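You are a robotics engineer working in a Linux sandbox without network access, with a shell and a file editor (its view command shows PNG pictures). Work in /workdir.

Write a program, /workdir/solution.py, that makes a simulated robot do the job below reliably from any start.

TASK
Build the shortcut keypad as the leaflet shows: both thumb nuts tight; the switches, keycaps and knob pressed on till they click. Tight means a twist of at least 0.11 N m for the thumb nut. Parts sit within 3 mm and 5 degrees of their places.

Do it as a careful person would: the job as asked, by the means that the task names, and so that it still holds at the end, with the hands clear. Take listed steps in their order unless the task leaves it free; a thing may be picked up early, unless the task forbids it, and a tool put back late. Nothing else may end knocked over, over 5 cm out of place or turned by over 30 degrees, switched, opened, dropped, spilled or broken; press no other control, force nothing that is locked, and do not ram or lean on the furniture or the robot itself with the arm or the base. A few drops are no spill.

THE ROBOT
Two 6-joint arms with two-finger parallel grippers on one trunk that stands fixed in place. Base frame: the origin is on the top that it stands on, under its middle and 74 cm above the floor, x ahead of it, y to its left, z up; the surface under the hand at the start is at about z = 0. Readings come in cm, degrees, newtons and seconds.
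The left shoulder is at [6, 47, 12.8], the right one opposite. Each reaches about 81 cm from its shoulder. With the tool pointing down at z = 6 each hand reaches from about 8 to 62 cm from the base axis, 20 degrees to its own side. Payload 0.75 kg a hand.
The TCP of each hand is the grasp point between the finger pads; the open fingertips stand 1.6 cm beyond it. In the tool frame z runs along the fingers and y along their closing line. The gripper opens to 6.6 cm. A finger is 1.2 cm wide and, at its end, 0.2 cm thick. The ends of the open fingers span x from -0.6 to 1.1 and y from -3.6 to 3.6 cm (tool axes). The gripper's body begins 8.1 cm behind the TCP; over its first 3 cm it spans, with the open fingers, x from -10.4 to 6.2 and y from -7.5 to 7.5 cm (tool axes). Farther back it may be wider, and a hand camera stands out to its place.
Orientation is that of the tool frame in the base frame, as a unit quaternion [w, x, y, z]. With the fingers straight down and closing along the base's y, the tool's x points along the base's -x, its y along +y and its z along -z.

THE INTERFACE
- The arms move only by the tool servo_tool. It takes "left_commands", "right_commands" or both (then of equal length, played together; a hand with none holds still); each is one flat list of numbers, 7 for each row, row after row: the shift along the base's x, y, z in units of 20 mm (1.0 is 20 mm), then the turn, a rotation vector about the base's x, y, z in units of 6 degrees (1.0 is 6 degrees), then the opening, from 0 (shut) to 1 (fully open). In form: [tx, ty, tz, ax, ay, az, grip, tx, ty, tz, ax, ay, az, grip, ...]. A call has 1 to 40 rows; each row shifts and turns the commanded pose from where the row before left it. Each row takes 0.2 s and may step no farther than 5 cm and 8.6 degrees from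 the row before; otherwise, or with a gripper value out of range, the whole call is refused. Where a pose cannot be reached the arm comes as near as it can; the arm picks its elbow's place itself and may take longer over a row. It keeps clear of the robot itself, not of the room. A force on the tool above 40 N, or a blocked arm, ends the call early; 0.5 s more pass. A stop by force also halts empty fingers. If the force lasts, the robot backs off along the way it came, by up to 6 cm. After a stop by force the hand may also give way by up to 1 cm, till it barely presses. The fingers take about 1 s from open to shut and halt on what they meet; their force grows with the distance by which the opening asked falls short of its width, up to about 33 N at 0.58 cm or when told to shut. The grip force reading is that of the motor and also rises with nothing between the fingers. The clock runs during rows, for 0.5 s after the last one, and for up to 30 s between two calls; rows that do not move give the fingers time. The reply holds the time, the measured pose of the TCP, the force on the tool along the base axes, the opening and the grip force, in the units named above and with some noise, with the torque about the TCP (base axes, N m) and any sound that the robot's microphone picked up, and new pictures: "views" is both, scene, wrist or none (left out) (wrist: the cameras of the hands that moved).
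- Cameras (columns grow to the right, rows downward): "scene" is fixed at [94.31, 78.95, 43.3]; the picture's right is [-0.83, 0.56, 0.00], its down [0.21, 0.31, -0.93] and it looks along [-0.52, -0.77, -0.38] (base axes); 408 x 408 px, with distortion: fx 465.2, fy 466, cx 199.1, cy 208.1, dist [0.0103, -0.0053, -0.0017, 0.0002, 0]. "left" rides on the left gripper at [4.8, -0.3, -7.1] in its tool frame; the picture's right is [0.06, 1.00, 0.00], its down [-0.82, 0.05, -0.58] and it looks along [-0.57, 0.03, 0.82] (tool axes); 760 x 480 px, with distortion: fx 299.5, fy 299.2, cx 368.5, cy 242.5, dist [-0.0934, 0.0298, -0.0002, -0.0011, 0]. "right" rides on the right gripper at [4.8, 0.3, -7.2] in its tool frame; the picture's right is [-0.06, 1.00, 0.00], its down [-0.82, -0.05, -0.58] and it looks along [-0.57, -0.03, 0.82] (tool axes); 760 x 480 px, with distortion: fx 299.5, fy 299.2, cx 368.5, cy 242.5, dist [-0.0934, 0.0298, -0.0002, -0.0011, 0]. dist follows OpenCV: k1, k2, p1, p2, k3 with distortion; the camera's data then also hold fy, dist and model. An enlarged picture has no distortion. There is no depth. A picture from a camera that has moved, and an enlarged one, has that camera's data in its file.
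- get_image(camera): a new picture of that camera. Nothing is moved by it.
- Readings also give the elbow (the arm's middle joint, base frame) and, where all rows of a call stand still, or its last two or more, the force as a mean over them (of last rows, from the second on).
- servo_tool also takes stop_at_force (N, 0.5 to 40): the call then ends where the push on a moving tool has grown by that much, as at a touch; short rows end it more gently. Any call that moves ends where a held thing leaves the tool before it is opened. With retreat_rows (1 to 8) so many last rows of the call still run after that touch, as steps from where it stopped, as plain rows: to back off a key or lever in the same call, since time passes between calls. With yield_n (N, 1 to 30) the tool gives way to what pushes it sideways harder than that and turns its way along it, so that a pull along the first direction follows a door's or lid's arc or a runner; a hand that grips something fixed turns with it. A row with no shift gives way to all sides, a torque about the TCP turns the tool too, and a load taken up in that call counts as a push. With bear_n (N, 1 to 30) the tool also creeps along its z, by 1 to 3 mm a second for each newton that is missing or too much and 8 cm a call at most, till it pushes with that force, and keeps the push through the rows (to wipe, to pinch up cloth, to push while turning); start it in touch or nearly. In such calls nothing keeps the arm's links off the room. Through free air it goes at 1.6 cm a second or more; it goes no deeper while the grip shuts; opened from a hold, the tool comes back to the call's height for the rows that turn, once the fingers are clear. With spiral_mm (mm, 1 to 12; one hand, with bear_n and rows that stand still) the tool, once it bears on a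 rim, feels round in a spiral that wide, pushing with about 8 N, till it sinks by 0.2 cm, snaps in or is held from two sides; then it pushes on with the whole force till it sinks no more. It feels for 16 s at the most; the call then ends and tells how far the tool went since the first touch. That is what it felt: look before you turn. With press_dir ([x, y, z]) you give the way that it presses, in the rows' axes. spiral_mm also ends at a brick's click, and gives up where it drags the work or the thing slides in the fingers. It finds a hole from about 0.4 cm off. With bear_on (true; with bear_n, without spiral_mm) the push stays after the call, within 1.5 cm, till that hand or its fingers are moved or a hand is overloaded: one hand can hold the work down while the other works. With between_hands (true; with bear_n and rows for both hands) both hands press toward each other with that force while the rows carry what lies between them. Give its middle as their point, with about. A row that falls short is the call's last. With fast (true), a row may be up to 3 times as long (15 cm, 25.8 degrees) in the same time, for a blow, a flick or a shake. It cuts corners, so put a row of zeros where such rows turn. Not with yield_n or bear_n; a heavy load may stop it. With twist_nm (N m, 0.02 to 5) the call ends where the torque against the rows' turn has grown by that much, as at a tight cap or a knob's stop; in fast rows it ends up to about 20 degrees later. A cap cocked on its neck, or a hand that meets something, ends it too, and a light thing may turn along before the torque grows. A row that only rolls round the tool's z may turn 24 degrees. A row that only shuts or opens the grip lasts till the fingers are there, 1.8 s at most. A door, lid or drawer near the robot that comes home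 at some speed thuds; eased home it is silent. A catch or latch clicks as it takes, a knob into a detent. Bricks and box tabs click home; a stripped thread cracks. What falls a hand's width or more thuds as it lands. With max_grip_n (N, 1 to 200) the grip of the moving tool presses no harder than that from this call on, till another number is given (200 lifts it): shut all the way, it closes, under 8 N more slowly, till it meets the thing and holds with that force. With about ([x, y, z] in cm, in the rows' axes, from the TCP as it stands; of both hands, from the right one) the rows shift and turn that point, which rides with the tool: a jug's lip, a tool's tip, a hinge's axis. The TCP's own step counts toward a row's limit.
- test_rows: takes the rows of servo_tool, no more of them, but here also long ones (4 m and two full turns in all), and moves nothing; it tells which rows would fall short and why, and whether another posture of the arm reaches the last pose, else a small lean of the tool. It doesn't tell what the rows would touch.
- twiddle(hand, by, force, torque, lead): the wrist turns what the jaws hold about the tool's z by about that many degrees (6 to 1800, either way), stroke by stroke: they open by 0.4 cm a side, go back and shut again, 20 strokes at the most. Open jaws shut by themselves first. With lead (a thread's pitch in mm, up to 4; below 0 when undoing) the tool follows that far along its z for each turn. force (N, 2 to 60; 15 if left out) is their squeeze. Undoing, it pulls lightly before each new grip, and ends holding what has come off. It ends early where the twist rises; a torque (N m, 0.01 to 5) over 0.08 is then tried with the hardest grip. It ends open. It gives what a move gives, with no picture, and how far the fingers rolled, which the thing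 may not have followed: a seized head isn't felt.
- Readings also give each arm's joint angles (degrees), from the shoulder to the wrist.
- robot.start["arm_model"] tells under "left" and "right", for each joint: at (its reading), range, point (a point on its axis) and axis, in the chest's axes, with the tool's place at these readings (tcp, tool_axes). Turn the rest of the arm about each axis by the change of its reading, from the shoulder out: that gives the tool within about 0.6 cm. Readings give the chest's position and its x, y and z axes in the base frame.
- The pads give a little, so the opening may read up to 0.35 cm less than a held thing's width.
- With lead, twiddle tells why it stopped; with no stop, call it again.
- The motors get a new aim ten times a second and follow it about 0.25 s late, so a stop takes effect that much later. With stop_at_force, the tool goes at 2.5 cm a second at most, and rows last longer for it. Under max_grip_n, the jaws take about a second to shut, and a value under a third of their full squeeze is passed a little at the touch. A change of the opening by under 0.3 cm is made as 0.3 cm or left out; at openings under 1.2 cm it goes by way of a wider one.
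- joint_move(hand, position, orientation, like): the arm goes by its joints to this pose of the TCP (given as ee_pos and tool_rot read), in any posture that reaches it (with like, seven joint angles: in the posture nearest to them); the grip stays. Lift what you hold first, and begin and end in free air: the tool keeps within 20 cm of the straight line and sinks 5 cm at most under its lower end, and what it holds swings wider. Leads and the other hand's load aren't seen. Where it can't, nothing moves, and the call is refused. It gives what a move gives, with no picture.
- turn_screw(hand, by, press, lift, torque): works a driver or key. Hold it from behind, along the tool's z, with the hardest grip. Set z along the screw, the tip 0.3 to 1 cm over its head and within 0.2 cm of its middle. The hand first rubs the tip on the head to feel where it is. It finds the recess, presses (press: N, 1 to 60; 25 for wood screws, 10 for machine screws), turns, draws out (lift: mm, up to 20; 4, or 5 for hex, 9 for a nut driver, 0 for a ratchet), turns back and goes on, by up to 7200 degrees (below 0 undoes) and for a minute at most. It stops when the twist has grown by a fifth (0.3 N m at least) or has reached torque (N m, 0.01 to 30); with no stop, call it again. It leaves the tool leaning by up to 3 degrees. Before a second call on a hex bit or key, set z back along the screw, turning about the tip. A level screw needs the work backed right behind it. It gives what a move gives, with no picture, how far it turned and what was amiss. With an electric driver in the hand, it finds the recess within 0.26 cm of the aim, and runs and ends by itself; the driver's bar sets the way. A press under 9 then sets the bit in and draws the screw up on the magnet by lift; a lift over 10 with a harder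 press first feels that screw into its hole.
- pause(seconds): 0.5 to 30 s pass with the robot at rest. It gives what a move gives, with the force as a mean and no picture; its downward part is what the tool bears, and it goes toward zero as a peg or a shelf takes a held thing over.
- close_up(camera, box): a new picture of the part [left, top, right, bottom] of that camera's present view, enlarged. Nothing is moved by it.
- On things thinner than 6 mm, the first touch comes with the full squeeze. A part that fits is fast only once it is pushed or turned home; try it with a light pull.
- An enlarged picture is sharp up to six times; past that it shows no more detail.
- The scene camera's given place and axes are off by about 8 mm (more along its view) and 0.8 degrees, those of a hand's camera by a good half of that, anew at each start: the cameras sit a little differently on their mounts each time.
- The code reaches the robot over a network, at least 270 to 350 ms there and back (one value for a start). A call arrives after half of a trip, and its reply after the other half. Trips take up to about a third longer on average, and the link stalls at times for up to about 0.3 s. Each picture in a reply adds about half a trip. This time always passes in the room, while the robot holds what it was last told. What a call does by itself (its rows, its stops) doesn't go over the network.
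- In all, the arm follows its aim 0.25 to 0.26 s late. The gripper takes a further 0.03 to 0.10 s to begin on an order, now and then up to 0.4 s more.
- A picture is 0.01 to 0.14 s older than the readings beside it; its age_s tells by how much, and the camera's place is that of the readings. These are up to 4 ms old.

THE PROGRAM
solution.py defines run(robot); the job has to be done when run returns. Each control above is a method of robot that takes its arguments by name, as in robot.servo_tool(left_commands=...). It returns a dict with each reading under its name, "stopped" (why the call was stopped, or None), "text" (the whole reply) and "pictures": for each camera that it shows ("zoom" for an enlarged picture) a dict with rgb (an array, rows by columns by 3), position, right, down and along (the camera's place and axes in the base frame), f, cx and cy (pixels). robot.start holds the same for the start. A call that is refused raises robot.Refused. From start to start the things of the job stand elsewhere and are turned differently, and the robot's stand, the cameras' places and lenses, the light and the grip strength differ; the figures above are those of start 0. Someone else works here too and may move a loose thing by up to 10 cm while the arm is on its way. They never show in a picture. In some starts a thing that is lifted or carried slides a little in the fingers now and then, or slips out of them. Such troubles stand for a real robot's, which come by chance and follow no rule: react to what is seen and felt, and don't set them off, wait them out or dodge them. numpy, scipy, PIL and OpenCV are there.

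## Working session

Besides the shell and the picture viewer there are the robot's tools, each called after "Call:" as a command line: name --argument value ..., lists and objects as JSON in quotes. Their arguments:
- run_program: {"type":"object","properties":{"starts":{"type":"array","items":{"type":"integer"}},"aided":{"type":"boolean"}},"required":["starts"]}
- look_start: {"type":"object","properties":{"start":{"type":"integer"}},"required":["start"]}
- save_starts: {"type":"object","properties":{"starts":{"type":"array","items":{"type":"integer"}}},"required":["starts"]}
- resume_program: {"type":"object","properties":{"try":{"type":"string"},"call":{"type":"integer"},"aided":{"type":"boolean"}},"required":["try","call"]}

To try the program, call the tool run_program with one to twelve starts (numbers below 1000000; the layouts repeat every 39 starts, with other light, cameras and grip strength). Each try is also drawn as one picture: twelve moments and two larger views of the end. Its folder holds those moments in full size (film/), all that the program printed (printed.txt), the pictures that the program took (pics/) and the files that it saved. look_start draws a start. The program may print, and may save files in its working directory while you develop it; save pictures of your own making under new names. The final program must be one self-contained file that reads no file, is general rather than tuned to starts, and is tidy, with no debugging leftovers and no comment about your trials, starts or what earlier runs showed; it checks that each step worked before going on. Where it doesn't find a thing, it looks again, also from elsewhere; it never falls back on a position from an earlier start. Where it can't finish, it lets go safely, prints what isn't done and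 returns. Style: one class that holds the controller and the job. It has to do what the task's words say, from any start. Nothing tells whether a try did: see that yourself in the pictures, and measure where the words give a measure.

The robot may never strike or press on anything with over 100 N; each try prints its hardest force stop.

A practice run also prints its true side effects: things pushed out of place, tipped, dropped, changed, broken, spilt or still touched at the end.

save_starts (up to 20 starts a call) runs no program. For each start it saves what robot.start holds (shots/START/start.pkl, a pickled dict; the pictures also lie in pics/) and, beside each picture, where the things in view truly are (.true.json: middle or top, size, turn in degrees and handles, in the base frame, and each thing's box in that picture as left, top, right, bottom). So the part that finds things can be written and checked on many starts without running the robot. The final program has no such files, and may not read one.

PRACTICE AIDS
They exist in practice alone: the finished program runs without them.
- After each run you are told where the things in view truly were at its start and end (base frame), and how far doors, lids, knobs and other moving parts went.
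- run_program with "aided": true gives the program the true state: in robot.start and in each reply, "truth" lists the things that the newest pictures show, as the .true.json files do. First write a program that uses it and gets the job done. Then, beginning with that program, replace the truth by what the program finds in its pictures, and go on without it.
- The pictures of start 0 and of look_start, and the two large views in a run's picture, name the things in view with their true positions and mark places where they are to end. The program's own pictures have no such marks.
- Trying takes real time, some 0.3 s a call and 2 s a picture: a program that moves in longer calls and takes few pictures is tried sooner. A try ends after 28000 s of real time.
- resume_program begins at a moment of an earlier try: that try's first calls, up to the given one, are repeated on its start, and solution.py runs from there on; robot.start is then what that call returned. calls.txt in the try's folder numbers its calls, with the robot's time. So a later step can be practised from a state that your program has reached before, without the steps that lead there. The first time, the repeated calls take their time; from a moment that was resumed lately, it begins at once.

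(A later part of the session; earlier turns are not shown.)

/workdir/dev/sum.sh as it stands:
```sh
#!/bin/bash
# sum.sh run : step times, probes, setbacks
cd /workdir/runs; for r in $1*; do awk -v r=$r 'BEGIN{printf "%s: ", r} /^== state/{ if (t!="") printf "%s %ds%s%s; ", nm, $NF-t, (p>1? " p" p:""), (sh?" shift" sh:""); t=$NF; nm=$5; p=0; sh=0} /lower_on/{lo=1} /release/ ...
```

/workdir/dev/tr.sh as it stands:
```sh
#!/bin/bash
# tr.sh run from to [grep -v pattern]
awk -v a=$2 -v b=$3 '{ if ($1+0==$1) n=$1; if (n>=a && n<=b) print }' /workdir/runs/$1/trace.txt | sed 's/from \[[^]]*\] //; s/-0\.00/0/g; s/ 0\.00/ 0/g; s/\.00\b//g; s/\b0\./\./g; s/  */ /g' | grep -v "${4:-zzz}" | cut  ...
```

Call:
run_program --starts '[4,5,7,9,10,11,15,16,17,18,19,21]' --aided true

```text
start 4: the program ran to its end; ended at 1533 s after 762 calls; force stops 0; side effects: none; picture: runs/032_start4/film.png
truly, at the start (base frame, cm): keypad case middle [48.7, -5.9, 1.6], turned 76.0 degrees; brass weight middle [58.6, -33.0, 0.9], turned 107.0 degrees; keypad board middle [52.8, -34.7, 2.0], turned 107.0 degrees; switch plate middle [46.0, -36.8, 1.5], turned 107.0 degrees; thumb nut middle [56.7, 12.0, 1.1], turned 92.0 degrees; thumb nut middle [56.5, 18.5, 1.1], turned 92.0 degrees; key switch middle [50.7, 11.3, 1.2], turned 92.0 degrees; key switch middle [50.6, 16.3, 1.2], turned 92.0 degrees; key switch middle [50.4, 21.3, 1.2], turned 92.0 degrees; key switch middle [50.3, 26.3, 1.2], turned 92.0 degrees; red keycap middle [44.6, 21.1, 1.0], turned 92.0 degrees; yellow keycap middle [44.9, 11.1, 1.0], turned 92.0 degrees; green keycap middle [44.5, 26.1, 1.0], turned 92.0 degrees; blue keycap middle [44.8, 16.1, 1.0], turned 92.0 degrees; volume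 knob middle [56.3, 25.5, 1.3], turned 92.0 degrees; leaflet middle [22.0, -5.5, 13.3], turned 82.0 degrees
truly, at the end (base frame, cm): keypad case middle [28.4, 26.0, 1.6], turned -1.0 degrees; switch plate middle [28.5, 25.9, 2.0], turned -1.0 degrees; thumb nut middle [19.8, 26.7, 3.0], turned -39.0 degrees; thumb nut middle [37.0, 26.3, 3.0], turned 13.0 degrees; key switch middle [30.3, 25.9, 2.5], turned -1.0 degrees; red keycap middle [23.1, 26.0, 3.5], turned -1.0 degrees; yellow keycap middle [25.5, 26.0, 3.5], turned -1.0 degrees; green keycap middle [27.9, 26.0, 3.5], turned -1.0 degrees; blue keycap middle [30.3, 25.9, 3.5], turned -1.0 degrees; volume knob middle [33.6, 25.9, 3.3], turned 0.0 degrees; yellow t-shirt middle [32.9, 40.1, 2.9], its own corners (two of the hem, then the upper outer ends) [[29.5, 43.0, 0.2], [35.3, 41.9, 0.1], [41.5, 43.4, 0.1], [28.1, 36.6, 0.1]], the middle of its top edge [38.1, 38.0, 2.2], 20% lying open; keypad board tray middle [52.0, -35.0, 0.7], turned 107.0 degrees; keypad switch tray middle [51.3, 18.8, 0.6], turned 92.0 degrees; folded yellow t-shirt middle [49.2, 64.7, 3.5], turned 91.0 degrees; shirt tray middle [49.5, 64.2, 0.6], turned 90.0 degrees; leaflet middle [22.0, -5.5, 13.3], turned 82.0 degrees
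Setback with the thumb nut: the case is not where it was expected.
Setback with the thumb nut: the case is not where it was expected.
The keypad is built.
mounted 14 cpu 84

start 5: the program ran to its end; ended at 1360 s after 708 calls; force stops 0; side effects: none; picture: runs/032_start5/film.png
truly, at the start (base frame, cm): keypad case middle [50.3, 5.2, 1.6], turned 91.0 degrees; brass weight middle [59.3, -24.3, 0.9], turned 80.0 degrees; keypad board middle [53.4, -23.2, 2.0], turned 80.0 degrees; switch plate middle [46.3, -21.9, 1.5], turned 80.0 degrees; thumb nut middle [55.1, 22.3, 1.1], turned 88.0 degrees; thumb nut middle [55.4, 28.8, 1.1], turned 88.0 degrees; key switch middle [49.1, 22.0, 1.2], turned 88.0 degrees; key switch middle [49.3, 27.0, 1.2], turned 88.0 degrees; key switch middle [49.5, 32.0, 1.2], turned 88.0 degrees; key switch middle [49.6, 37.0, 1.2], turned 88.0 degrees; red keycap middle [43.7, 32.2, 1.0], turned 88.0 degrees; yellow keycap middle [43.3, 22.2, 1.0], turned 88.0 degrees; green keycap middle [43.8, 37.2, 1.0], turned 88.0 degrees; blue keycap middle [43.5, 27.2, 1.0], turned 88.0 degrees; volume knob middle [55.6, 35.8, 1.3], turned 88.0 degrees; leaflet middle [20.6, 2.0, 13.3], turned 87.0 degrees
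truly, at the end (base frame, cm): keypad case middle [38.3, 4.1, 1.6], turned 88.0 degrees; switch plate middle [38.3, 4.2, 2.0], turned 88.0 degrees; thumb nut middle [37.5, -4.5, 3.0], turned 71.0 degrees; thumb nut middle [38.2, 12.7, 3.0], turned -41.0 degrees; key switch middle [38.4, 6.0, 2.5], turned 88.0 degrees; red keycap middle [38.1, -1.2, 3.5], turned 86.0 degrees; yellow keycap middle [38.2, 1.2, 3.5], turned 87.0 degrees; green keycap middle [38.3, 3.6, 3.5], turned 88.0 degrees; blue keycap middle [38.4, 6.0, 3.5], turned 88.0 degrees; volume knob middle [38.5, 9.1, 3.3], turned 87.0 degrees; keypad switch tray middle [50.1, 29.4, 0.6], turned 88.0 degrees; yellow t-shirt middle [32.9, 50.2, 3.1], its own corners (two of the hem, then the upper outer ends) [[29.5, 53.0, 0.2], [35.3, 51.9, 0.1], [41.5, 53.4, 0.1], [28.1, 46.5, 0.1]], the middle of its top edge [38.5, 48.6, 2.2], 20% lying open; keypad board tray middle [52.6, -23.1, 0.7], turned 80.0 degrees; leaflet middle [20.6, 2.0, 13.3], turned 87.0 degrees; folded yellow t-shirt middle [49.2, 74.7, 3.5], turned 91.0 degrees; shirt tray middle [49.5, 74.2, 0.6], turned 90.0 degrees
Setback with the thumb nut: the thumb nut is not where it was expected.
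The keypad is built.
mounted 14 cpu 62

start 7: the program ran to its end; ended at 1563 s after 828 calls; force stops 0; side effects: none; picture: runs/032_start7/film.png
truly, at the start (base frame, cm): keypad case middle [44.6, -6.8, 1.6], turned 106.0 degrees; brass weight middle [53.7, -33.9, 0.9], turned 94.0 degrees; keypad board middle [47.7, -34.3, 2.0], turned 94.0 degrees; switch plate middle [40.6, -34.8, 1.5], turned 94.0 degrees; thumb nut middle [54.1, 13.8, 1.1], turned 102.0 degrees; thumb nut middle [52.8, 20.1, 1.1], turned 102.0 degrees; key switch middle [48.4, 12.0, 1.2], turned 102.0 degrees; key switch middle [47.3, 16.9, 1.2], turned 102.0 degrees; key switch middle [46.3, 21.8, 1.2], turned 102.0 degrees; key switch middle [45.2, 26.7, 1.2], turned 102.0 degrees; red keycap middle [40.6, 20.6, 1.0], turned 102.0 degrees; yellow keycap middle [42.7, 10.8, 1.0], turned 102.0 degrees; green keycap middle [39.5, 25.4, 1.0], turned 102.0 degrees; blue keycap middle [41.7, 15.7, 1.0], turned 102.0 degrees; volume knob middle [51.3, 27.0, 1.3], turned 102.0 degrees; leaflet middle [18.0, -8.6, 13.3], turned 91.0 degrees
truly, at the end (base frame, cm): keypad case middle [33.3, 1.5, 1.6], turned 93.0 degrees; switch plate middle [33.2, 1.5, 2.0], turned 93.0 degrees; thumb nut middle [33.2, -7.1, 3.0], turned 81.0 degrees; thumb nut middle [32.4, 10.1, 3.0], turned 77.0 degrees; key switch middle [33.2, 3.3, 2.5], turned 93.0 degrees; key switch middle [33.4, -1.4, 2.5], turned 93.0 degrees; key switch middle [33.5, -3.8, 2.5], turned 92.0 degrees; key switch middle [33.3, 0.9, 2.5], turned 93.0 degrees; red keycap middle [33.5, -3.8, 3.5], turned 92.0 degrees; yellow keycap middle [33.4, -1.4, 3.5], turned 92.0 degrees; green keycap middle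 [33.3, 0.9, 3.5], turned 92.0 degrees; blue keycap middle [33.2, 3.3, 3.5], turned 93.0 degrees; volume knob middle [33.0, 6.6, 3.3], turned 96.0 degrees; keypad board tray middle [46.9, -34.3, 0.7], turned 94.0 degrees; keypad switch tray middle [47.3, 19.4, 0.6], turned 102.0 degrees; leaflet middle [18.0, -8.6, 13.3], turned 91.0 degrees
The keypad is built.
mounted 14 cpu 60

start 9: the program ran to its end; ended at 1431 s after 766 calls; force stops 0; side effects: none; picture: runs/032_start9/film.png
truly, at the start (base frame, cm): keypad case middle [51.6, -6.3, 1.6], turned 111.0 degrees; brass weight middle [55.7, -34.2, 0.9], turned 88.0 degrees; keypad board middle [49.7, -34.0, 2.0], turned 88.0 degrees; switch plate middle [42.5, -33.8, 1.5], turned 88.0 degrees; thumb nut middle [56.7, 12.0, 1.1], turned 90.0 degrees; thumb nut middle [56.7, 18.5, 1.1], turned 90.0 degrees; key switch middle [50.7, 11.5, 1.2], turned 90.0 degrees; key switch middle [50.7, 16.5, 1.2], turned 90.0 degrees; key switch middle [50.7, 21.5, 1.2], turned 90.0 degrees; key switch middle [50.7, 26.5, 1.2], turned 90.0 degrees; red keycap middle [44.9, 21.5, 1.0], turned 90.0 degrees; yellow keycap middle [44.9, 11.5, 1.0], turned 90.0 degrees; green keycap middle [44.9, 26.5, 1.0], turned 90.0 degrees; blue keycap middle [44.9, 16.5, 1.0], turned 90.0 degrees; volume knob middle [56.7, 25.5, 1.3], turned 90.0 degrees; leaflet middle [19.0, -9.2, 13.3], turned 97.0 degrees
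truly, at the end (base frame, cm): keypad case middle [31.7, 7.7, 1.6], turned 93.0 degrees; switch plate middle [31.7, 7.7, 2.0], turned 93.0 degrees; thumb nut middle [31.7, -0.9, 3.0], turned 50.0 degrees; thumb nut middle [30.7, 16.3, 3.0], turned 69.0 degrees; key switch middle [31.6, 9.5, 2.5], turned 93.0 degrees; key switch middle [31.9, 4.7, 2.5], turned 93.0 degrees; key switch middle [32.0, 2.3, 2.5], turned 93.0 degrees; key switch middle [31.7, 7.1, 2.5], turned 93.0 degrees; red keycap middle [32.0, 2.3, 3.5], turned 93.0 degrees; yellow keycap middle [31.9, 4.7, 3.5], turned 93.0 degrees; green keycap middle [31.7, 7.1, 3.5], turned 93.0 degrees; blue keycap middle [31.6, 9.5, 3.5], turned 93.0 degrees; volume knob middle [31.5, 12.9, 3.3], turned 97.0 degrees; yellow t-shirt middle [32.9, 40.2, 3.1], its own corners (two of the hem, then the upper outer ends) [[29.5, 43.0, 0.2], [35.3, 41.9, 0.1], [41.5, 43.4, 0.1], [28.1, 36.5, 0.1]], the middle of its top edge [38.5, 38.6, 2.2], 20% lying open; keypad board tray middle [48.9, -34.0, 0.7], turned 88.0 degrees; keypad switch tray middle [51.5, 19.0, 0.6], turned 90.0 degrees
Setback with the thumb nut: the thumb nut is not down on the plate.
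The keypad is built.
mounted 14 cpu 70

start 10: the program ran to its end; ended at 1599 s after 841 calls; force stops 0; side effects: none; picture: runs/032_start10/film.png
truly, at the start (base frame, cm): keypad case middle [50.6, 8.6, 1.6], turned 99.0 degrees; brass weight middle [56.4, -18.3, 0.9], turned 104.0 degrees; keypad board middle [50.6, -19.8, 2.0], turned 104.0 degrees; switch plate middle [43.6, -21.6, 1.5], turned 104.0 degrees; thumb nut middle [57.8, 26.3, 1.1], turned 84.0 degrees; thumb nut middle [58.5, 32.7, 1.1], turned 84.0 degrees; key switch middle [51.7, 26.4, 1.2], turned 84.0 degrees; key switch middle [52.3, 31.4, 1.2], turned 84.0 degrees; key switch middle [52.8, 36.4, 1.2], turned 84.0 degrees; key switch middle [53.3, 41.3, 1.2], turned 84.0 degrees; red keycap middle [47.0, 37.0, 1.0], turned 84.0 degrees; yellow keycap middle [46.0, 27.0, 1.0], turned 84.0 degrees; green keycap middle [47.6, 42.0, 1.0], turned 84.0 degrees; blue keycap middle [46.5, 32.0, 1.0], turned 84.0 degrees; volume knob middle [59.2, 39.7, 1.3], turned 84.0 degrees; leaflet middle [21.4, 6.9, 13.3], turned 85.0 degrees
truly, at the end (base frame, cm): keypad case middle [37.1, 8.7, 1.6], turned 85.0 degrees; switch plate middle [37.1, 8.6, 2.0], turned 85.0 degrees; thumb nut middle [35.9, 0.1, 3.0], turned 74.0 degrees; thumb nut middle [37.3, 17.3, 3.0], turned 73.0 degrees; key switch middle [37.3, 10.4, 2.5], turned 85.0 degrees; red keycap middle [36.7, 3.2, 3.5], turned 85.0 degrees; yellow keycap middle [36.9, 5.6, 3.5], turned 85.0 degrees; green keycap middle [37.1, 8.0, 3.5], turned 85.0 degrees; blue keycap middle [37.3, 10.4, 3.5], turned 85.0 degrees; volume knob middle [37.6, 13.7, 3.3], turned 85.0 degrees; keypad switch tray middle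 [53.3, 33.8, 0.6], turned 84.0 degrees; keypad board tray middle [49.8, -20.0, 0.7], turned 104.0 degrees; yellow t-shirt middle [32.9, 55.2, 3.1], its own corners (two of the hem, then the upper outer ends) [[29.5, 58.0, 0.2], [35.3, 56.9, 0.1], [41.5, 58.4, 0.1], [28.1, 51.5, 0.1]], the middle of its top edge [38.5, 53.6, 2.2], 20% lying open; leaflet middle [21.4, 6.9, 13.3], turned 85.0 degrees
The keypad is built.
mounted 14 cpu 69

start 11: the program ran to its end; ended at 1438 s after 770 calls; force stops 0; side effects: none; picture: runs/032_start11/film.png
truly, at the start (base frame, cm): keypad case middle [52.1, -7.6, 1.6], turned 98.0 degrees; brass weight middle [59.4, -35.0, 0.9], turned 79.0 degrees; keypad board middle [53.4, -33.9, 2.0], turned 79.0 degrees; switch plate middle [46.4, -32.6, 1.5], turned 79.0 degrees; thumb nut middle [58.7, 11.8, 1.1], turned 88.0 degrees; thumb nut middle [59.0, 18.3, 1.1], turned 88.0 degrees; key switch middle [52.7, 11.5, 1.2], turned 88.0 degrees; key switch middle [52.9, 16.5, 1.2], turned 88.0 degrees; key switch middle [53.1, 21.5, 1.2], turned 88.0 degrees; key switch middle [53.2, 26.5, 1.2], turned 88.0 degrees; red keycap middle [47.3, 21.7, 1.0], turned 88.0 degrees; yellow keycap middle [46.9, 11.7, 1.0], turned 88.0 degrees; green keycap middle [47.4, 26.7, 1.0], turned 88.0 degrees; blue keycap middle [47.1, 16.7, 1.0], turned 88.0 degrees; volume knob middle [59.2, 25.3, 1.3], turned 88.0 degrees; leaflet middle [22.3, -5.5, 13.3], turned 97.0 degrees
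truly, at the end (base frame, cm): keypad case middle [35.5, 9.7, 1.6], turned 95.0 degrees; switch plate middle [35.5, 9.8, 2.0], turned 95.0 degrees; thumb nut middle [35.8, 1.1, 3.0], turned 52.0 degrees; thumb nut middle [34.2, 18.2, 3.0], turned 55.0 degrees; red keycap middle [36.0, 4.4, 3.5], turned 95.0 degrees; yellow keycap middle [35.7, 6.8, 3.5], turned 95.0 degrees; green keycap middle [35.5, 9.2, 3.5], turned 95.0 degrees; blue keycap middle [35.3, 11.6, 3.5], turned 95.0 degrees; volume knob middle [35.0, 14.8, 3.4], turned -22.0 degrees; yellow t-shirt middle [32.9, 40.2, 3.1], its own corners (two of the hem, then the upper outer ends) [[29.5, 43.0, 0.2], [35.3, 41.9, 0.1], [41.5, 43.4, 0.1], [28.1, 36.5, 0.1]], the middle of its top edge [38.5, 38.6, 2.2], 20% lying open; keypad board tray middle [52.7, -33.8, 0.7], turned 79.0 degrees; keypad switch tray middle [53.8, 19.0, 0.6], turned 88.0 degrees; folded yellow t-shirt middle [49.2, 64.7, 3.5], turned 91.0 degrees; folded yellow t-shirt middle [48.2, 64.3, 1.4], turned 89.0 degrees; shirt tray middle [49.5, 64.2, 0.6], turned 90.0 degrees; leaflet middle [22.2, -5.5, 13.3], turned 97.0 degrees
Setback with the knob: the knob is not where it was expected.
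Setback with the knob: the knob is not where it was expected.
Setback with the knob: the knob is not where it was expected.
Setback with the knob: the knob is not where it was expected.
Setback with the knob: the knob is not where it was expected.
Setback with the knob: the knob is not where it was expected.
Setback with the knob: the knob is not where it was expected.
Setback with the knob: the knob is not where it was expected.
Stopped, as the knob could not be mounted. Not mounted: knob.
mounted 13 cpu 68

start 15: the program ran to its end; ended at 1472 s after 759 calls; force stops 0; side effects: none; picture: runs/032_start15/film.png
truly, at the start (base frame, cm): keypad case middle [48.8, 3.8, 1.6], turned 87.0 degrees; brass weight middle [59.6, -21.6, 0.9], turned 103.0 degrees; keypad board middle [53.7, -23.0, 2.0], turned 103.0 degrees; switch plate middle [46.7, -24.7, 1.5], turned 103.0 degrees; thumb nut middle [60.0, 22.8, 1.1], turned 97.0 degrees; thumb nut middle [59.2, 29.2, 1.1], turned 97.0 degrees; key switch middle [54.1, 21.5, 1.2], turned 97.0 degrees; key switch middle [53.5, 26.5, 1.2], turned 97.0 degrees; key switch middle [52.9, 31.5, 1.2], turned 97.0 degrees; key switch middle [52.3, 36.4, 1.2], turned 97.0 degrees; red keycap middle [47.1, 30.8, 1.0], turned 97.0 degrees; yellow keycap middle [48.3, 20.8, 1.0], turned 97.0 degrees; green keycap middle [46.5, 35.7, 1.0], turned 97.0 degrees; blue keycap middle [47.7, 25.8, 1.0], turned 97.0 degrees; volume knob middle [58.3, 36.2, 1.3], turned 97.0 degrees; leaflet middle [20.9, 4.2, 13.3], turned 94.0 degrees
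truly, at the end (base frame, cm): keypad case middle [37.8, 5.4, 1.6], turned 95.0 degrees; switch plate middle [37.8, 5.5, 2.0], turned 95.0 degrees; thumb nut middle [38.0, -3.2, 3.0], turned 79.0 degrees; thumb nut middle [36.5, 13.9, 3.0], turned 72.0 degrees; key switch middle [37.6, 7.3, 2.5], turned 95.0 degrees; red keycap middle [38.2, 0.1, 3.5], turned 95.0 degrees; yellow keycap middle [38.0, 2.5, 3.5], turned 94.0 degrees; green keycap middle [37.8, 4.9, 3.5], turned 95.0 degrees; blue keycap middle [37.6, 7.3, 3.5], turned 95.0 degrees; volume knob middle [37.3, 10.5, 3.3], turned 95.0 degrees; keypad switch tray middle [54.1, 29.0, 0.6], turned 97.0 degrees; yellow t-shirt middle [32.9, 50.2, 3.1], its own corners (two of the hem, then the upper outer ends) [[29.5, 53.0, 0.2], [35.3, 51.9, 0.1], [41.5, 53.4, 0.1], [28.1, 46.5, 0.1]], the middle of its top edge [38.5, 48.6, 2.2], 20% lying open; keypad board tray middle [53.0, -23.2, 0.7], turned 103.0 degrees; leaflet middle [20.8, 4.2, 13.3], turned 94.0 degrees
Setback with the switch plate: the switch plate is not in its place.
Setback with the thumb nut: the thumb nut is not down on the plate.
The keypad is built.
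mounted 14 cpu 80

start 16: the program ran to its end; ended at 1670 s after 873 calls; force stops 0; side effects: none; picture: runs/032_start16/film.png
truly, at the start (base frame, cm): keypad case middle [49.5, -8.0, 1.6], turned 102.0 degrees; brass weight middle [58.7, -34.7, 0.9], turned 100.0 degrees; keypad board middle [52.7, -35.7, 2.0], turned 100.0 degrees; switch plate middle [45.7, -36.9, 1.5], turned 100.0 degrees; thumb nut middle [56.7, 12.0, 1.1], turned 90.0 degrees; thumb nut middle [56.7, 18.5, 1.1], turned 90.0 degrees; key switch middle [50.7, 11.5, 1.2], turned 90.0 degrees; key switch middle [50.7, 16.5, 1.2], turned 90.0 degrees; key switch middle [50.7, 21.5, 1.2], turned 90.0 degrees; key switch middle [50.7, 26.5, 1.2], turned 90.0 degrees; red keycap middle [44.9, 21.5, 1.0], turned 90.0 degrees; yellow keycap middle [44.9, 11.5, 1.0], turned 90.0 degrees; green keycap middle [44.9, 26.5, 1.0], turned 90.0 degrees; blue keycap middle [44.9, 16.5, 1.0], turned 90.0 degrees; volume knob middle [56.7, 25.5, 1.3], turned 90.0 degrees; leaflet middle [23.5, -9.7, 13.3], turned 77.0 degrees
truly, at the end (base frame, cm): keypad case middle [28.7, 22.0, 1.6], turned 1.0 degrees; switch plate middle [28.6, 22.0, 2.0], turned 1.0 degrees; thumb nut middle [37.3, 22.6, 3.0], turned -10.0 degrees; key switch middle [25.6, 22.0, 2.5], turned 1.0 degrees; yellow keycap middle [25.6, 22.0, 3.5], turned 0.0 degrees; green keycap middle [28.0, 22.0, 3.5], turned 1.0 degrees; blue keycap middle [30.4, 22.0, 3.5], turned 0.0 degrees; volume knob middle [33.7, 22.0, 3.3], turned 1.0 degrees; yellow t-shirt middle [32.9, 40.2, 3.1], its own corners (two of the hem, then the upper outer ends) [[29.5, 43.0, 0.2], [35.3, 41.9, 0.1], [41.5, 43.4, 0.1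], [28.1, 36.5, 0.1]], the middle of its top edge [38.5, 38.6, 2.2], 20% lying open; keypad board tray middle [52.0, -35.9, 0.7], turned 100.0 degrees; keypad switch tray middle [51.9, 18.9, 0.6], turned 90.0 degrees; folded yellow t-shirt middle [49.2, 64.7, 3.5], turned 91.0 degrees; folded yellow t-shirt middle [48.2, 64.3, 1.4], turned 89.0 degrees; leaflet middle [23.5, -9.7, 13.3], turned 77.0 degrees; shirt tray middle [49.5, 64.2, 0.6], turned 90.0 degrees
Setback with the thumb nut: the case is not where it was expected.
Setback with the key switch: the key switch does not go onto its seat.
The keypad is built.
mounted 14 cpu 84

start 17: the program ran to its end; ended at 1340 s after 676 calls; force stops 0; side effects: none; picture: runs/032_start17/film.png
truly, at the start (base frame, cm): keypad case middle [50.8, 2.8, 1.6], turned 97.0 degrees; brass weight middle [57.2, -23.0, 0.9], turned 92.0 degrees; keypad board middle [51.2, -23.3, 2.0], turned 92.0 degrees; switch plate middle [44.0, -23.6, 1.5], turned 92.0 degrees; thumb nut middle [56.3, 21.9, 1.1], turned 94.0 degrees; thumb nut middle [55.9, 28.4, 1.1], turned 94.0 degrees; key switch middle [50.4, 21.0, 1.2], turned 94.0 degrees; key switch middle [50.0, 26.0, 1.2], turned 94.0 degrees; key switch middle [49.7, 31.0, 1.2], turned 94.0 degrees; key switch middle [49.4, 36.0, 1.2], turned 94.0 degrees; red keycap middle [43.9, 30.6, 1.0], turned 94.0 degrees; yellow keycap middle [44.6, 20.6, 1.0], turned 94.0 degrees; green keycap middle [43.6, 35.6, 1.0], turned 94.0 degrees; blue keycap middle [44.3, 25.6, 1.0], turned 94.0 degrees; volume knob middle [55.4, 35.4, 1.3], turned 94.0 degrees; leaflet middle [21.5, 5.2, 13.3], turned 89.0 degrees
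truly, at the end (base frame, cm): keypad case middle [37.0, 4.9, 1.6], turned 90.0 degrees; keypad board middle [37.0, 4.9, 2.3], turned 90.0 degrees; switch plate middle [37.0, 5.0, 2.0], turned 90.0 degrees; thumb nut middle [36.5, -3.7, 3.0], turned 79.0 degrees; thumb nut middle [36.6, 13.5, 3.0], turned 70.0 degrees; key switch middle [37.0, 6.8, 2.5], turned 90.0 degrees; key switch middle [37.0, -0.4, 2.5], turned 90.0 degrees; key switch middle [37.0, 2.0, 2.5], turned 90.0 degrees; key switch middle [37.0, 4.4, 2.5], turned 90.0 degrees; red keycap middle [37.0, -0.4, 3.5], turned 90.0 degrees; yellow keycap middle [46.9, 11.3, 0.9], turned 75.0 degrees; green keycap middle [43.6, 35.6, 1.0], turned 94.0 degrees; blue keycap middle [44.3, 25.6, 1.0], turned 94.0 degrees; volume knob middle [55.4, 35.4, 1.3], turned 94.0 degrees; keypad switch tray middle [50.7, 28.6, 0.6], turned 94.0 degrees; yellow t-shirt middle [32.9, 50.2, 3.1], its own corners (two of the hem, then the upper outer ends) [[29.5, 53.0, 0.2], [35.3, 51.9, 0.1], [41.5, 53.4, 0.1], [28.1, 46.5, 0.1]], the middle of its top edge [38.5, 48.6, 2.2], 20% lying open
Setback with the thumb nut: the thumb nut is not down on the plate.
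Setback with the yellow keycap: the yellow keycap is not where it was expected.
Setback with the yellow keycap: the yellow keycap is not where it was expected.
Setback with the yellow keycap: the yellow keycap is not where it was expected.
Setback with the yellow keycap: the yellow keycap is not where it was expected.
Setback with the yellow keycap: the yellow keycap is not where it was expected.
Setback with the yellow keycap: no loose yellow keycap is to be seen.
Setback with the yellow keycap: no loose yellow keycap is to be seen.
Setback with the yellow keycap: no loose yellow keycap is to be seen.
Stopped, as the yellow keycap could not be mounted. Not mounted: yellow keycap, green keycap, blue keycap, knob.
mounted 10 cpu 56

start 18: the program ran to its end; ended at 1628 s after 867 calls; force stops 0; side effects: none; picture: runs/032_start18/film.png
truly, at the start (base frame, cm): keypad case middle [50.0, 2.8, 1.6], turned 82.0 degrees; brass weight middle [58.6, -24.7, 0.9], turned 81.0 degrees; keypad board middle [52.7, -23.8, 2.0], turned 81.0 degrees; switch plate middle [45.6, -22.6, 1.5], turned 81.0 degrees; thumb nut middle [59.3, 22.9, 1.1], turned 99.0 degrees; thumb nut middle [58.3, 29.3, 1.1], turned 99.0 degrees; key switch middle [53.4, 21.5, 1.2], turned 99.0 degrees; key switch middle [52.7, 26.4, 1.2], turned 99.0 degrees; key switch middle [51.9, 31.4, 1.2], turned 99.0 degrees; key switch middle [51.2, 36.3, 1.2], turned 99.0 degrees; red keycap middle [46.2, 30.5, 1.0], turned 99.0 degrees; yellow keycap middle [47.7, 20.6, 1.0], turned 99.0 degrees; green keycap middle [45.4, 35.4, 1.0], turned 99.0 degrees; blue keycap middle [46.9, 25.5, 1.0], turned 99.0 degrees; volume knob middle [57.3, 36.2, 1.3], turned 99.0 degrees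; leaflet middle [18.3, 0.9, 13.3], turned 95.0 degrees
truly, at the end (base frame, cm): keypad case middle [36.4, 4.5, 1.6], turned 97.0 degrees; switch plate middle [36.5, 4.5, 2.0], turned 97.0 degrees; thumb nut middle [37.0, -4.1, 3.0], turned 85.0 degrees; thumb nut middle [34.9, 12.9, 3.0], turned 85.0 degrees; key switch middle [36.3, 6.3, 2.5], turned 97.0 degrees; key switch middle [36.9, 1.5, 2.5], turned 97.0 degrees; key switch middle [37.2, -0.8, 2.5], turned 97.0 degrees; key switch middle [36.6, 3.9, 2.5], turned 97.0 degrees; red keycap middle [37.2, -0.8, 3.5], turned 97.0 degrees; yellow keycap middle [36.9, 1.5, 3.5], turned 93.0 degrees; green keycap middle [36.6, 3.9, 3.5], turned 97.0 degrees; blue keycap middle [36.3, 6.3, 3.5], turned 97.0 degrees; volume knob middle [35.8, 9.6, 3.3], turned 95.0 degrees; keypad switch tray middle [53.1, 29.0, 0.6], turned 99.0 degrees; yellow t-shirt middle [32.9, 50.2, 3.1], its own corners (two of the hem, then the upper outer ends) [[29.5, 53.0, 0.2], [35.3, 51.9, 0.1], [41.5, 53.4, 0.1], [28.1, 46.5, 0.1]], the middle of its top edge [38.5, 48.6, 2.2], 20% lying open; keypad board tray middle [52.1, -23.6, 0.7], turned 81.0 degrees
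Setback with the switch plate: the switch plate is not in its place.
The keypad is built.
mounted 14 cpu 73

start 19: the program ran to its end; ended at 1701 s after 904 calls; force stops 0; side effects: none; picture: runs/032_start19/film.png
truly, at the start (base frame, cm): keypad case middle [51.7, -7.3, 1.6], turned 75.0 degrees; brass weight middle [59.8, -35.3, 0.9], turned 77.0 degrees; keypad board middle [54.0, -34.0, 2.0], turned 77.0 degrees; switch plate middle [47.0, -32.3, 1.5], turned 77.0 degrees; thumb nut middle [57.1, 11.9, 1.1], turned 92.0 degrees; thumb nut middle [56.8, 18.4, 1.1], turned 92.0 degrees; key switch middle [51.1, 11.2, 1.2], turned 92.0 degrees; key switch middle [50.9, 16.2, 1.2], turned 92.0 degrees; key switch middle [50.7, 21.2, 1.2], turned 92.0 degrees; key switch middle [50.4, 26.2, 1.2], turned 92.0 degrees; red keycap middle [44.9, 20.9, 1.0], turned 92.0 degrees; yellow keycap middle [45.3, 10.9, 1.0], turned 92.0 degrees; green keycap middle [44.7, 25.9, 1.0], turned 92.0 degrees; blue keycap middle [45.1, 15.9, 1.0], turned 92.0 degrees; volume knob middle [56.5, 25.4, 1.3], turned 92.0 degrees; leaflet middle [21.4, -8.7, 13.3], turned 86.0 degrees
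truly, at the end (base frame, cm): keypad case middle [37.7, 3.8, 1.6], turned 92.0 degrees; switch plate middle [37.6, 3.7, 2.0], turned 92.0 degrees; thumb nut middle [37.5, -4.8, 3.0], turned 52.0 degrees; thumb nut middle [36.8, 12.4, 3.0], turned 53.0 degrees; key switch middle [37.5, 5.5, 2.5], turned 92.0 degrees; key switch middle [37.7, 0.7, 2.5], turned 92.0 degrees; key switch middle [37.8, -1.7, 2.5], turned 92.0 degrees; key switch middle [37.6, 3.1, 2.5], turned 92.0 degrees; red keycap middle [37.8, -1.7, 3.5], turned 92.0 degrees; yellow keycap middle [37.7, 0.7, 3.5], turned 92.0 degrees; green keycap middle [37.6, 3.1, 3.5], turned 92.0 degrees; blue keycap middle [37.5, 5.5, 3.5], turned 92.0 degrees; volume knob middle [37.4, 8.8, 3.4], turned 93.0 degrees; yellow t-shirt middle [32.9, 40.2, 3.1], its own corners (two of the hem, then the upper outer ends) [[29.5, 43.0, 0.2], [35.3, 41.9, 0.1], [41.5, 43.4, 0.1], [28.1, 36.5, 0.1]], the middle of its top edge [38.5, 38.6, 2.2], 20% lying open; keypad board tray middle [53.2, -33.8, 0.7], turned 77.0 degrees; keypad switch tray middle [51.6, 18.7, 0.6], turned 92.0 degrees
Setback with the thumb nut: the thumb nut is not where it was expected.
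Setback with the thumb nut: the thumb nut is not where it was expected.
Setback with the thumb nut: the thumb nut is not where it was expected.
Setback with the thumb nut: the thumb nut is not where it was expected.
Setback with the knob: the knob does not go onto its seat.
Setback with the knob: the knob does not go onto its seat.
Setback with the knob: the knob is not where it was expected.
Setback with the knob: the knob is not where it was expected.
Setback with the knob: the knob is not where it was expected.
Setback with the knob: the knob is not where it was expected.
Setback with the knob: the knob is not where it was expected.
Setback with the knob: the knob is not where it was expected.
Stopped, as the knob could not be mounted. Not mounted: knob.
mounted 13 cpu 78

start 21: the program ran to its end; ended at 1682 s after 891 calls; force stops 0; side effects: none; picture: runs/032_start21/film.png
truly, at the start (base frame, cm): keypad case middle [47.1, -6.5, 1.6], turned 112.0 degrees; brass weight middle [51.2, -32.5, 0.9], turned 96.0 degrees; keypad board middle [45.2, -33.2, 2.0], turned 96.0 degrees; switch plate middle [38.1, -34.0, 1.5], turned 96.0 degrees; thumb nut middle [53.3, 11.6, 1.1], turned 87.0 degrees; thumb nut middle [53.6, 18.0, 1.1], turned 87.0 degrees; key switch middle [47.2, 11.4, 1.2], turned 87.0 degrees; key switch middle [47.5, 16.4, 1.2], turned 87.0 degrees; key switch middle [47.8, 21.4, 1.2], turned 87.0 degrees; key switch middle [48.1, 26.4, 1.2], turned 87.0 degrees; red keycap middle [42.0, 21.7, 1.0], turned 87.0 degrees; yellow keycap middle [41.5, 11.7, 1.0], turned 87.0 degrees; green keycap middle [42.3, 26.7, 1.0], turned 87.0 degrees; blue keycap middle [41.7, 16.7, 1.0], turned 87.0 degrees; volume knob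 middle [54.0, 25.0, 1.3], turned 87.0 degrees; leaflet middle [16.6, -9.0, 13.3], turned 88.0 degrees
truly, at the end (base frame, cm): keypad case middle [32.1, 1.3, 1.6], turned 89.0 degrees; switch plate middle [32.1, 1.3, 2.0], turned 88.0 degrees; thumb nut middle [31.4, -7.3, 3.0], turned 77.0 degrees; thumb nut middle [31.8, 9.9, 3.0], turned 62.0 degrees; key switch middle [32.1, 3.1, 2.5], turned 88.0 degrees; red keycap middle [31.9, -4.1, 3.5], turned 88.0 degrees; yellow keycap middle [32.0, -1.7, 3.5], turned 89.0 degrees; green keycap middle [32.1, 0.7, 3.5], turned 89.0 degrees; blue keycap middle [32.1, 3.1, 3.5], turned 89.0 degrees; volume knob middle [32.2, 6.4, 3.3], turned 88.0 degrees; keypad board tray middle [44.5, -33.3, 0.7], turned 96.0 degrees; keypad switch tray middle [47.7, 21.5, 0.6], turned 79.0 degrees; leaflet middle [16.5, -9.0, 13.3], turned 88.0 degrees
Setback with the thumb nut: the thumb nut is not down on the plate.
Setback with the key switch: the key switch is not where it was expected.
Setback with the knob: the knob does not go onto its seat.
The keypad is built.
mounted 14 cpu 57
```

```bash
cd /workdir; dev/sum.sh 032 | sed 's/ [0-9]*s//g' | cut -c1-260; a=$(grep "before knob" runs/032_start11/trace.txt | awk '{print $3}'); W=165 dev/tr.sh 032_start11 $((a+12)) $((a+42)) "level\|fit case" | cut -c1-165 | head -40
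```

```text
032_start10: weighthift1; board p2; plate p8; nut; nut;witchhift1;witch p3;witch p2;witch; red; yellow p2; green; blue p2; knob p3; 
032_start11: weighthift1; board p2; plate; nut; nuthift1;witch;witch;witch;witch; red; yellow; green p5; blue p2; [S@732] [S@737] [S@742] [S@747] [S@752] [S@757] [S@762] [S@767] knob p3; 
032_start15: weighthift1; board; [S@145] plate p9; [S@304] nut; nuthift1;witch;witch;witch;witch p2; red; yellow; green; blue; knob p2; 
032_start16: weighthift1; board; plate; nuthift1; [S@366] nut;witchhift1;witch;witch; [S@673]witch p18; red; yellow; green; blue; knob p2; 
032_start17: weighthift1; board; plate; [S@243] nut; nut p2hift1;witch;witch;witch;witch; red; [S@607] [S@617] [S@622] [S@634] [S@639] [S@655] [S@664] [S@673] yellow; 
032_start18: weighthift1; board; [S@202] plate p19; nut p2; nuthift1;witch;witch;witch;witch; red; yellow; green; blue; knob p3; 
032_start19: weight; board; plate p2; [S@119] nuthift1; [S@277] [S@285] [S@293] nut;witchhift1;witch;witch;witch; red; yellow; green; blue; [S@780] [S@828] [S@876] [S@881] [S@886] [S@891] [S@896] [S@901] knob p13; 
032_start21: weighthift1; board; plate; [S@243] nut; nut p3hift1;witch p2;witch p3;witch; [S@599]witch p3; red; yellow; green; blue; [S@833] knob p6; 
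032_start4: weight; board; plate p4; nut p2hift1; [S@359] [S@398] nut p3hift1;witchhift1;witch;witch p2;witch p2; red; yellow; green; blue; knob; 
032_start5: weighthift1; board; plate; [S@118] nut; nut;witch;witch p2;witch;witch; red; yellow; green; blue; knob; 
032_start7: weight; board p2; plate p5; nuthift1; nuthift1;witch p3;witch;witch;witch; red; yellow; green; blue; knob; 
032_start9: weighthift1; board; plate; [S@256] nut; nuthift1;witch;witch;witch;witch; red; yellow; green; blue; knob p3; 
 697 1302.3 . held knob True share .74 n 106 moved [.07 .03 -.06 .33 -2.73 0] at [59.27 25.88 4.97 -1.34 2.31 -151.48] true [59.3, 25.4, 5.8] 88.0 0 d [-.03 .48]
 699 1313.2 > mv l [35 16.37 7.71 -14.37 -2.05 97.10] err [-.01 .23 .44 -.42 -.53 .01] F [-2.8, 3.0, -1.7] sp 6.5 load z 6.44
 700 1313.2 . held knob True share .70 n 101 moved [0 .01 0 .25 -.02 0] at [35.08 15.81 6.44 -.43 -.29 96.94] true [35.0, 15.2, 7.1] -23.0 3 d [.08 .61]
 702 1316.4 > mv l [35.04 16.20 6.21 -14.37 -2.23 96.85] err [.05 0 .13 -.17 0 -.18] F [4.0, -3.5, .0] sp 5.5 load z 4.63
 703 1316.4 . held knob True share .73 n 105 moved [0 0 -.01 -.05 .06 0] at [35.17 15.42 4.63 -.22 -.05 96.54] true [35.0, 14.8, 5.3] -23.0 3 d [.17 .62]
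 704 1316.4 lower_on left [5.08 0 0 0 0 0]
 705 1319.4 > st l [35.09 16.15 5.52 -14.32 -2.18 96.86] True (.4 -.1 -.7 -.0) F [2.5, -2.5, -.9] sp 5.1
 706 1321.4 > mv l [35.09 16.15 4.72 -14.32 -2.18 96.86] err [.13 -.09 .47 -.54 -.44 .19] F [.6, 1.9, 15.1] sp 4.6 load z 3.47
 707 1323.4 > mv l [35.09 16.15 6.12 -14.32 -2.18 96.86] err [.02 0 .03 -.30 -.21 -.08] F [3.3, -2.1, .8] sp 5.5 load z 4.43
 708 1323.4 . held knob True share .74 n 108 moved [.03 -.01 .04 .21 -1.89 0] at [35.20 15.39 4.47 1.55 .22 96.65] true [35.1, 14.8, 5.2] -23.0 0 d [.10 .59]
 716 1338.5 > st l [35.07 16.15 5.45 -16.17 -2.62 96.86] True (.4 1.0 -1.1 -.1) (1.0 -.5 1.4 .2) (.2 -.6 1.0 .2) (-.4 .6 -.4 -.1) (-.8 .4 -.4 -.3) (.6 1.0 .2 .2) (-.
 717 1340.5 > mv l [35.07 16.15 4.65 -16.17 -2.62 96.86] err [.02 -.07 .51 -.48 -.19 -.20] F [-1.3, 3.2, 13.5] sp 4.5 load z 3.51
 718 1342.5 > mv l [35.07 16.15 6.05 -16.17 -2.62 96.86] err [-.01 -.04 .06 -.11 .13 .10] F [3.5, -2.8, .1] sp 5.5 load z 4.46
 719 1342.5 . held knob True share .58 n 86 moved [.01 0 .02 .06 -.81 0] at [35.15 15.32 4.48 .69 .29 96.84] true [35.0, 14.8, 5.2] -22.0 1 d [.15 .52]
 723 1349.5 > st l [34.97 16.19 5.41 -16.97 -2.77 96.84] True (.3 -.7 .2 -.1) (.2 -.8 .5 -.2) (.3 -.3 .5 .0) F [2.6, -1.1, -1.6] sp 4.9
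 724 1351.5 > mv l [34.97 16.19 4.61 -16.97 -2.77 96.84] err [-.03 -.02 .03 -.31 .02 -.13] F [.3, -1.3, 4.1] sp 4.4 load z 3.03
 725 1351.5 . held knob True share .58 n 85 moved [-.01 0 0 .02 .43 0] at [35.04 15.34 3.03 -.74 -.02 96.59] true [34.9, 14.8, 3.8] -22.0 1 d [.14 .54]
 726 1351.5 is_centred left [5.08 0 0 0 0 0] -> True
 727 1354.6 > mv l [34.98 16.19 3.92 -16.54 -2.72 96.79] err [.01 -.04 .36 -.40 .03 0] F [-2.6, 2.3, 9.9] sp 3.9 load z 2.67
```

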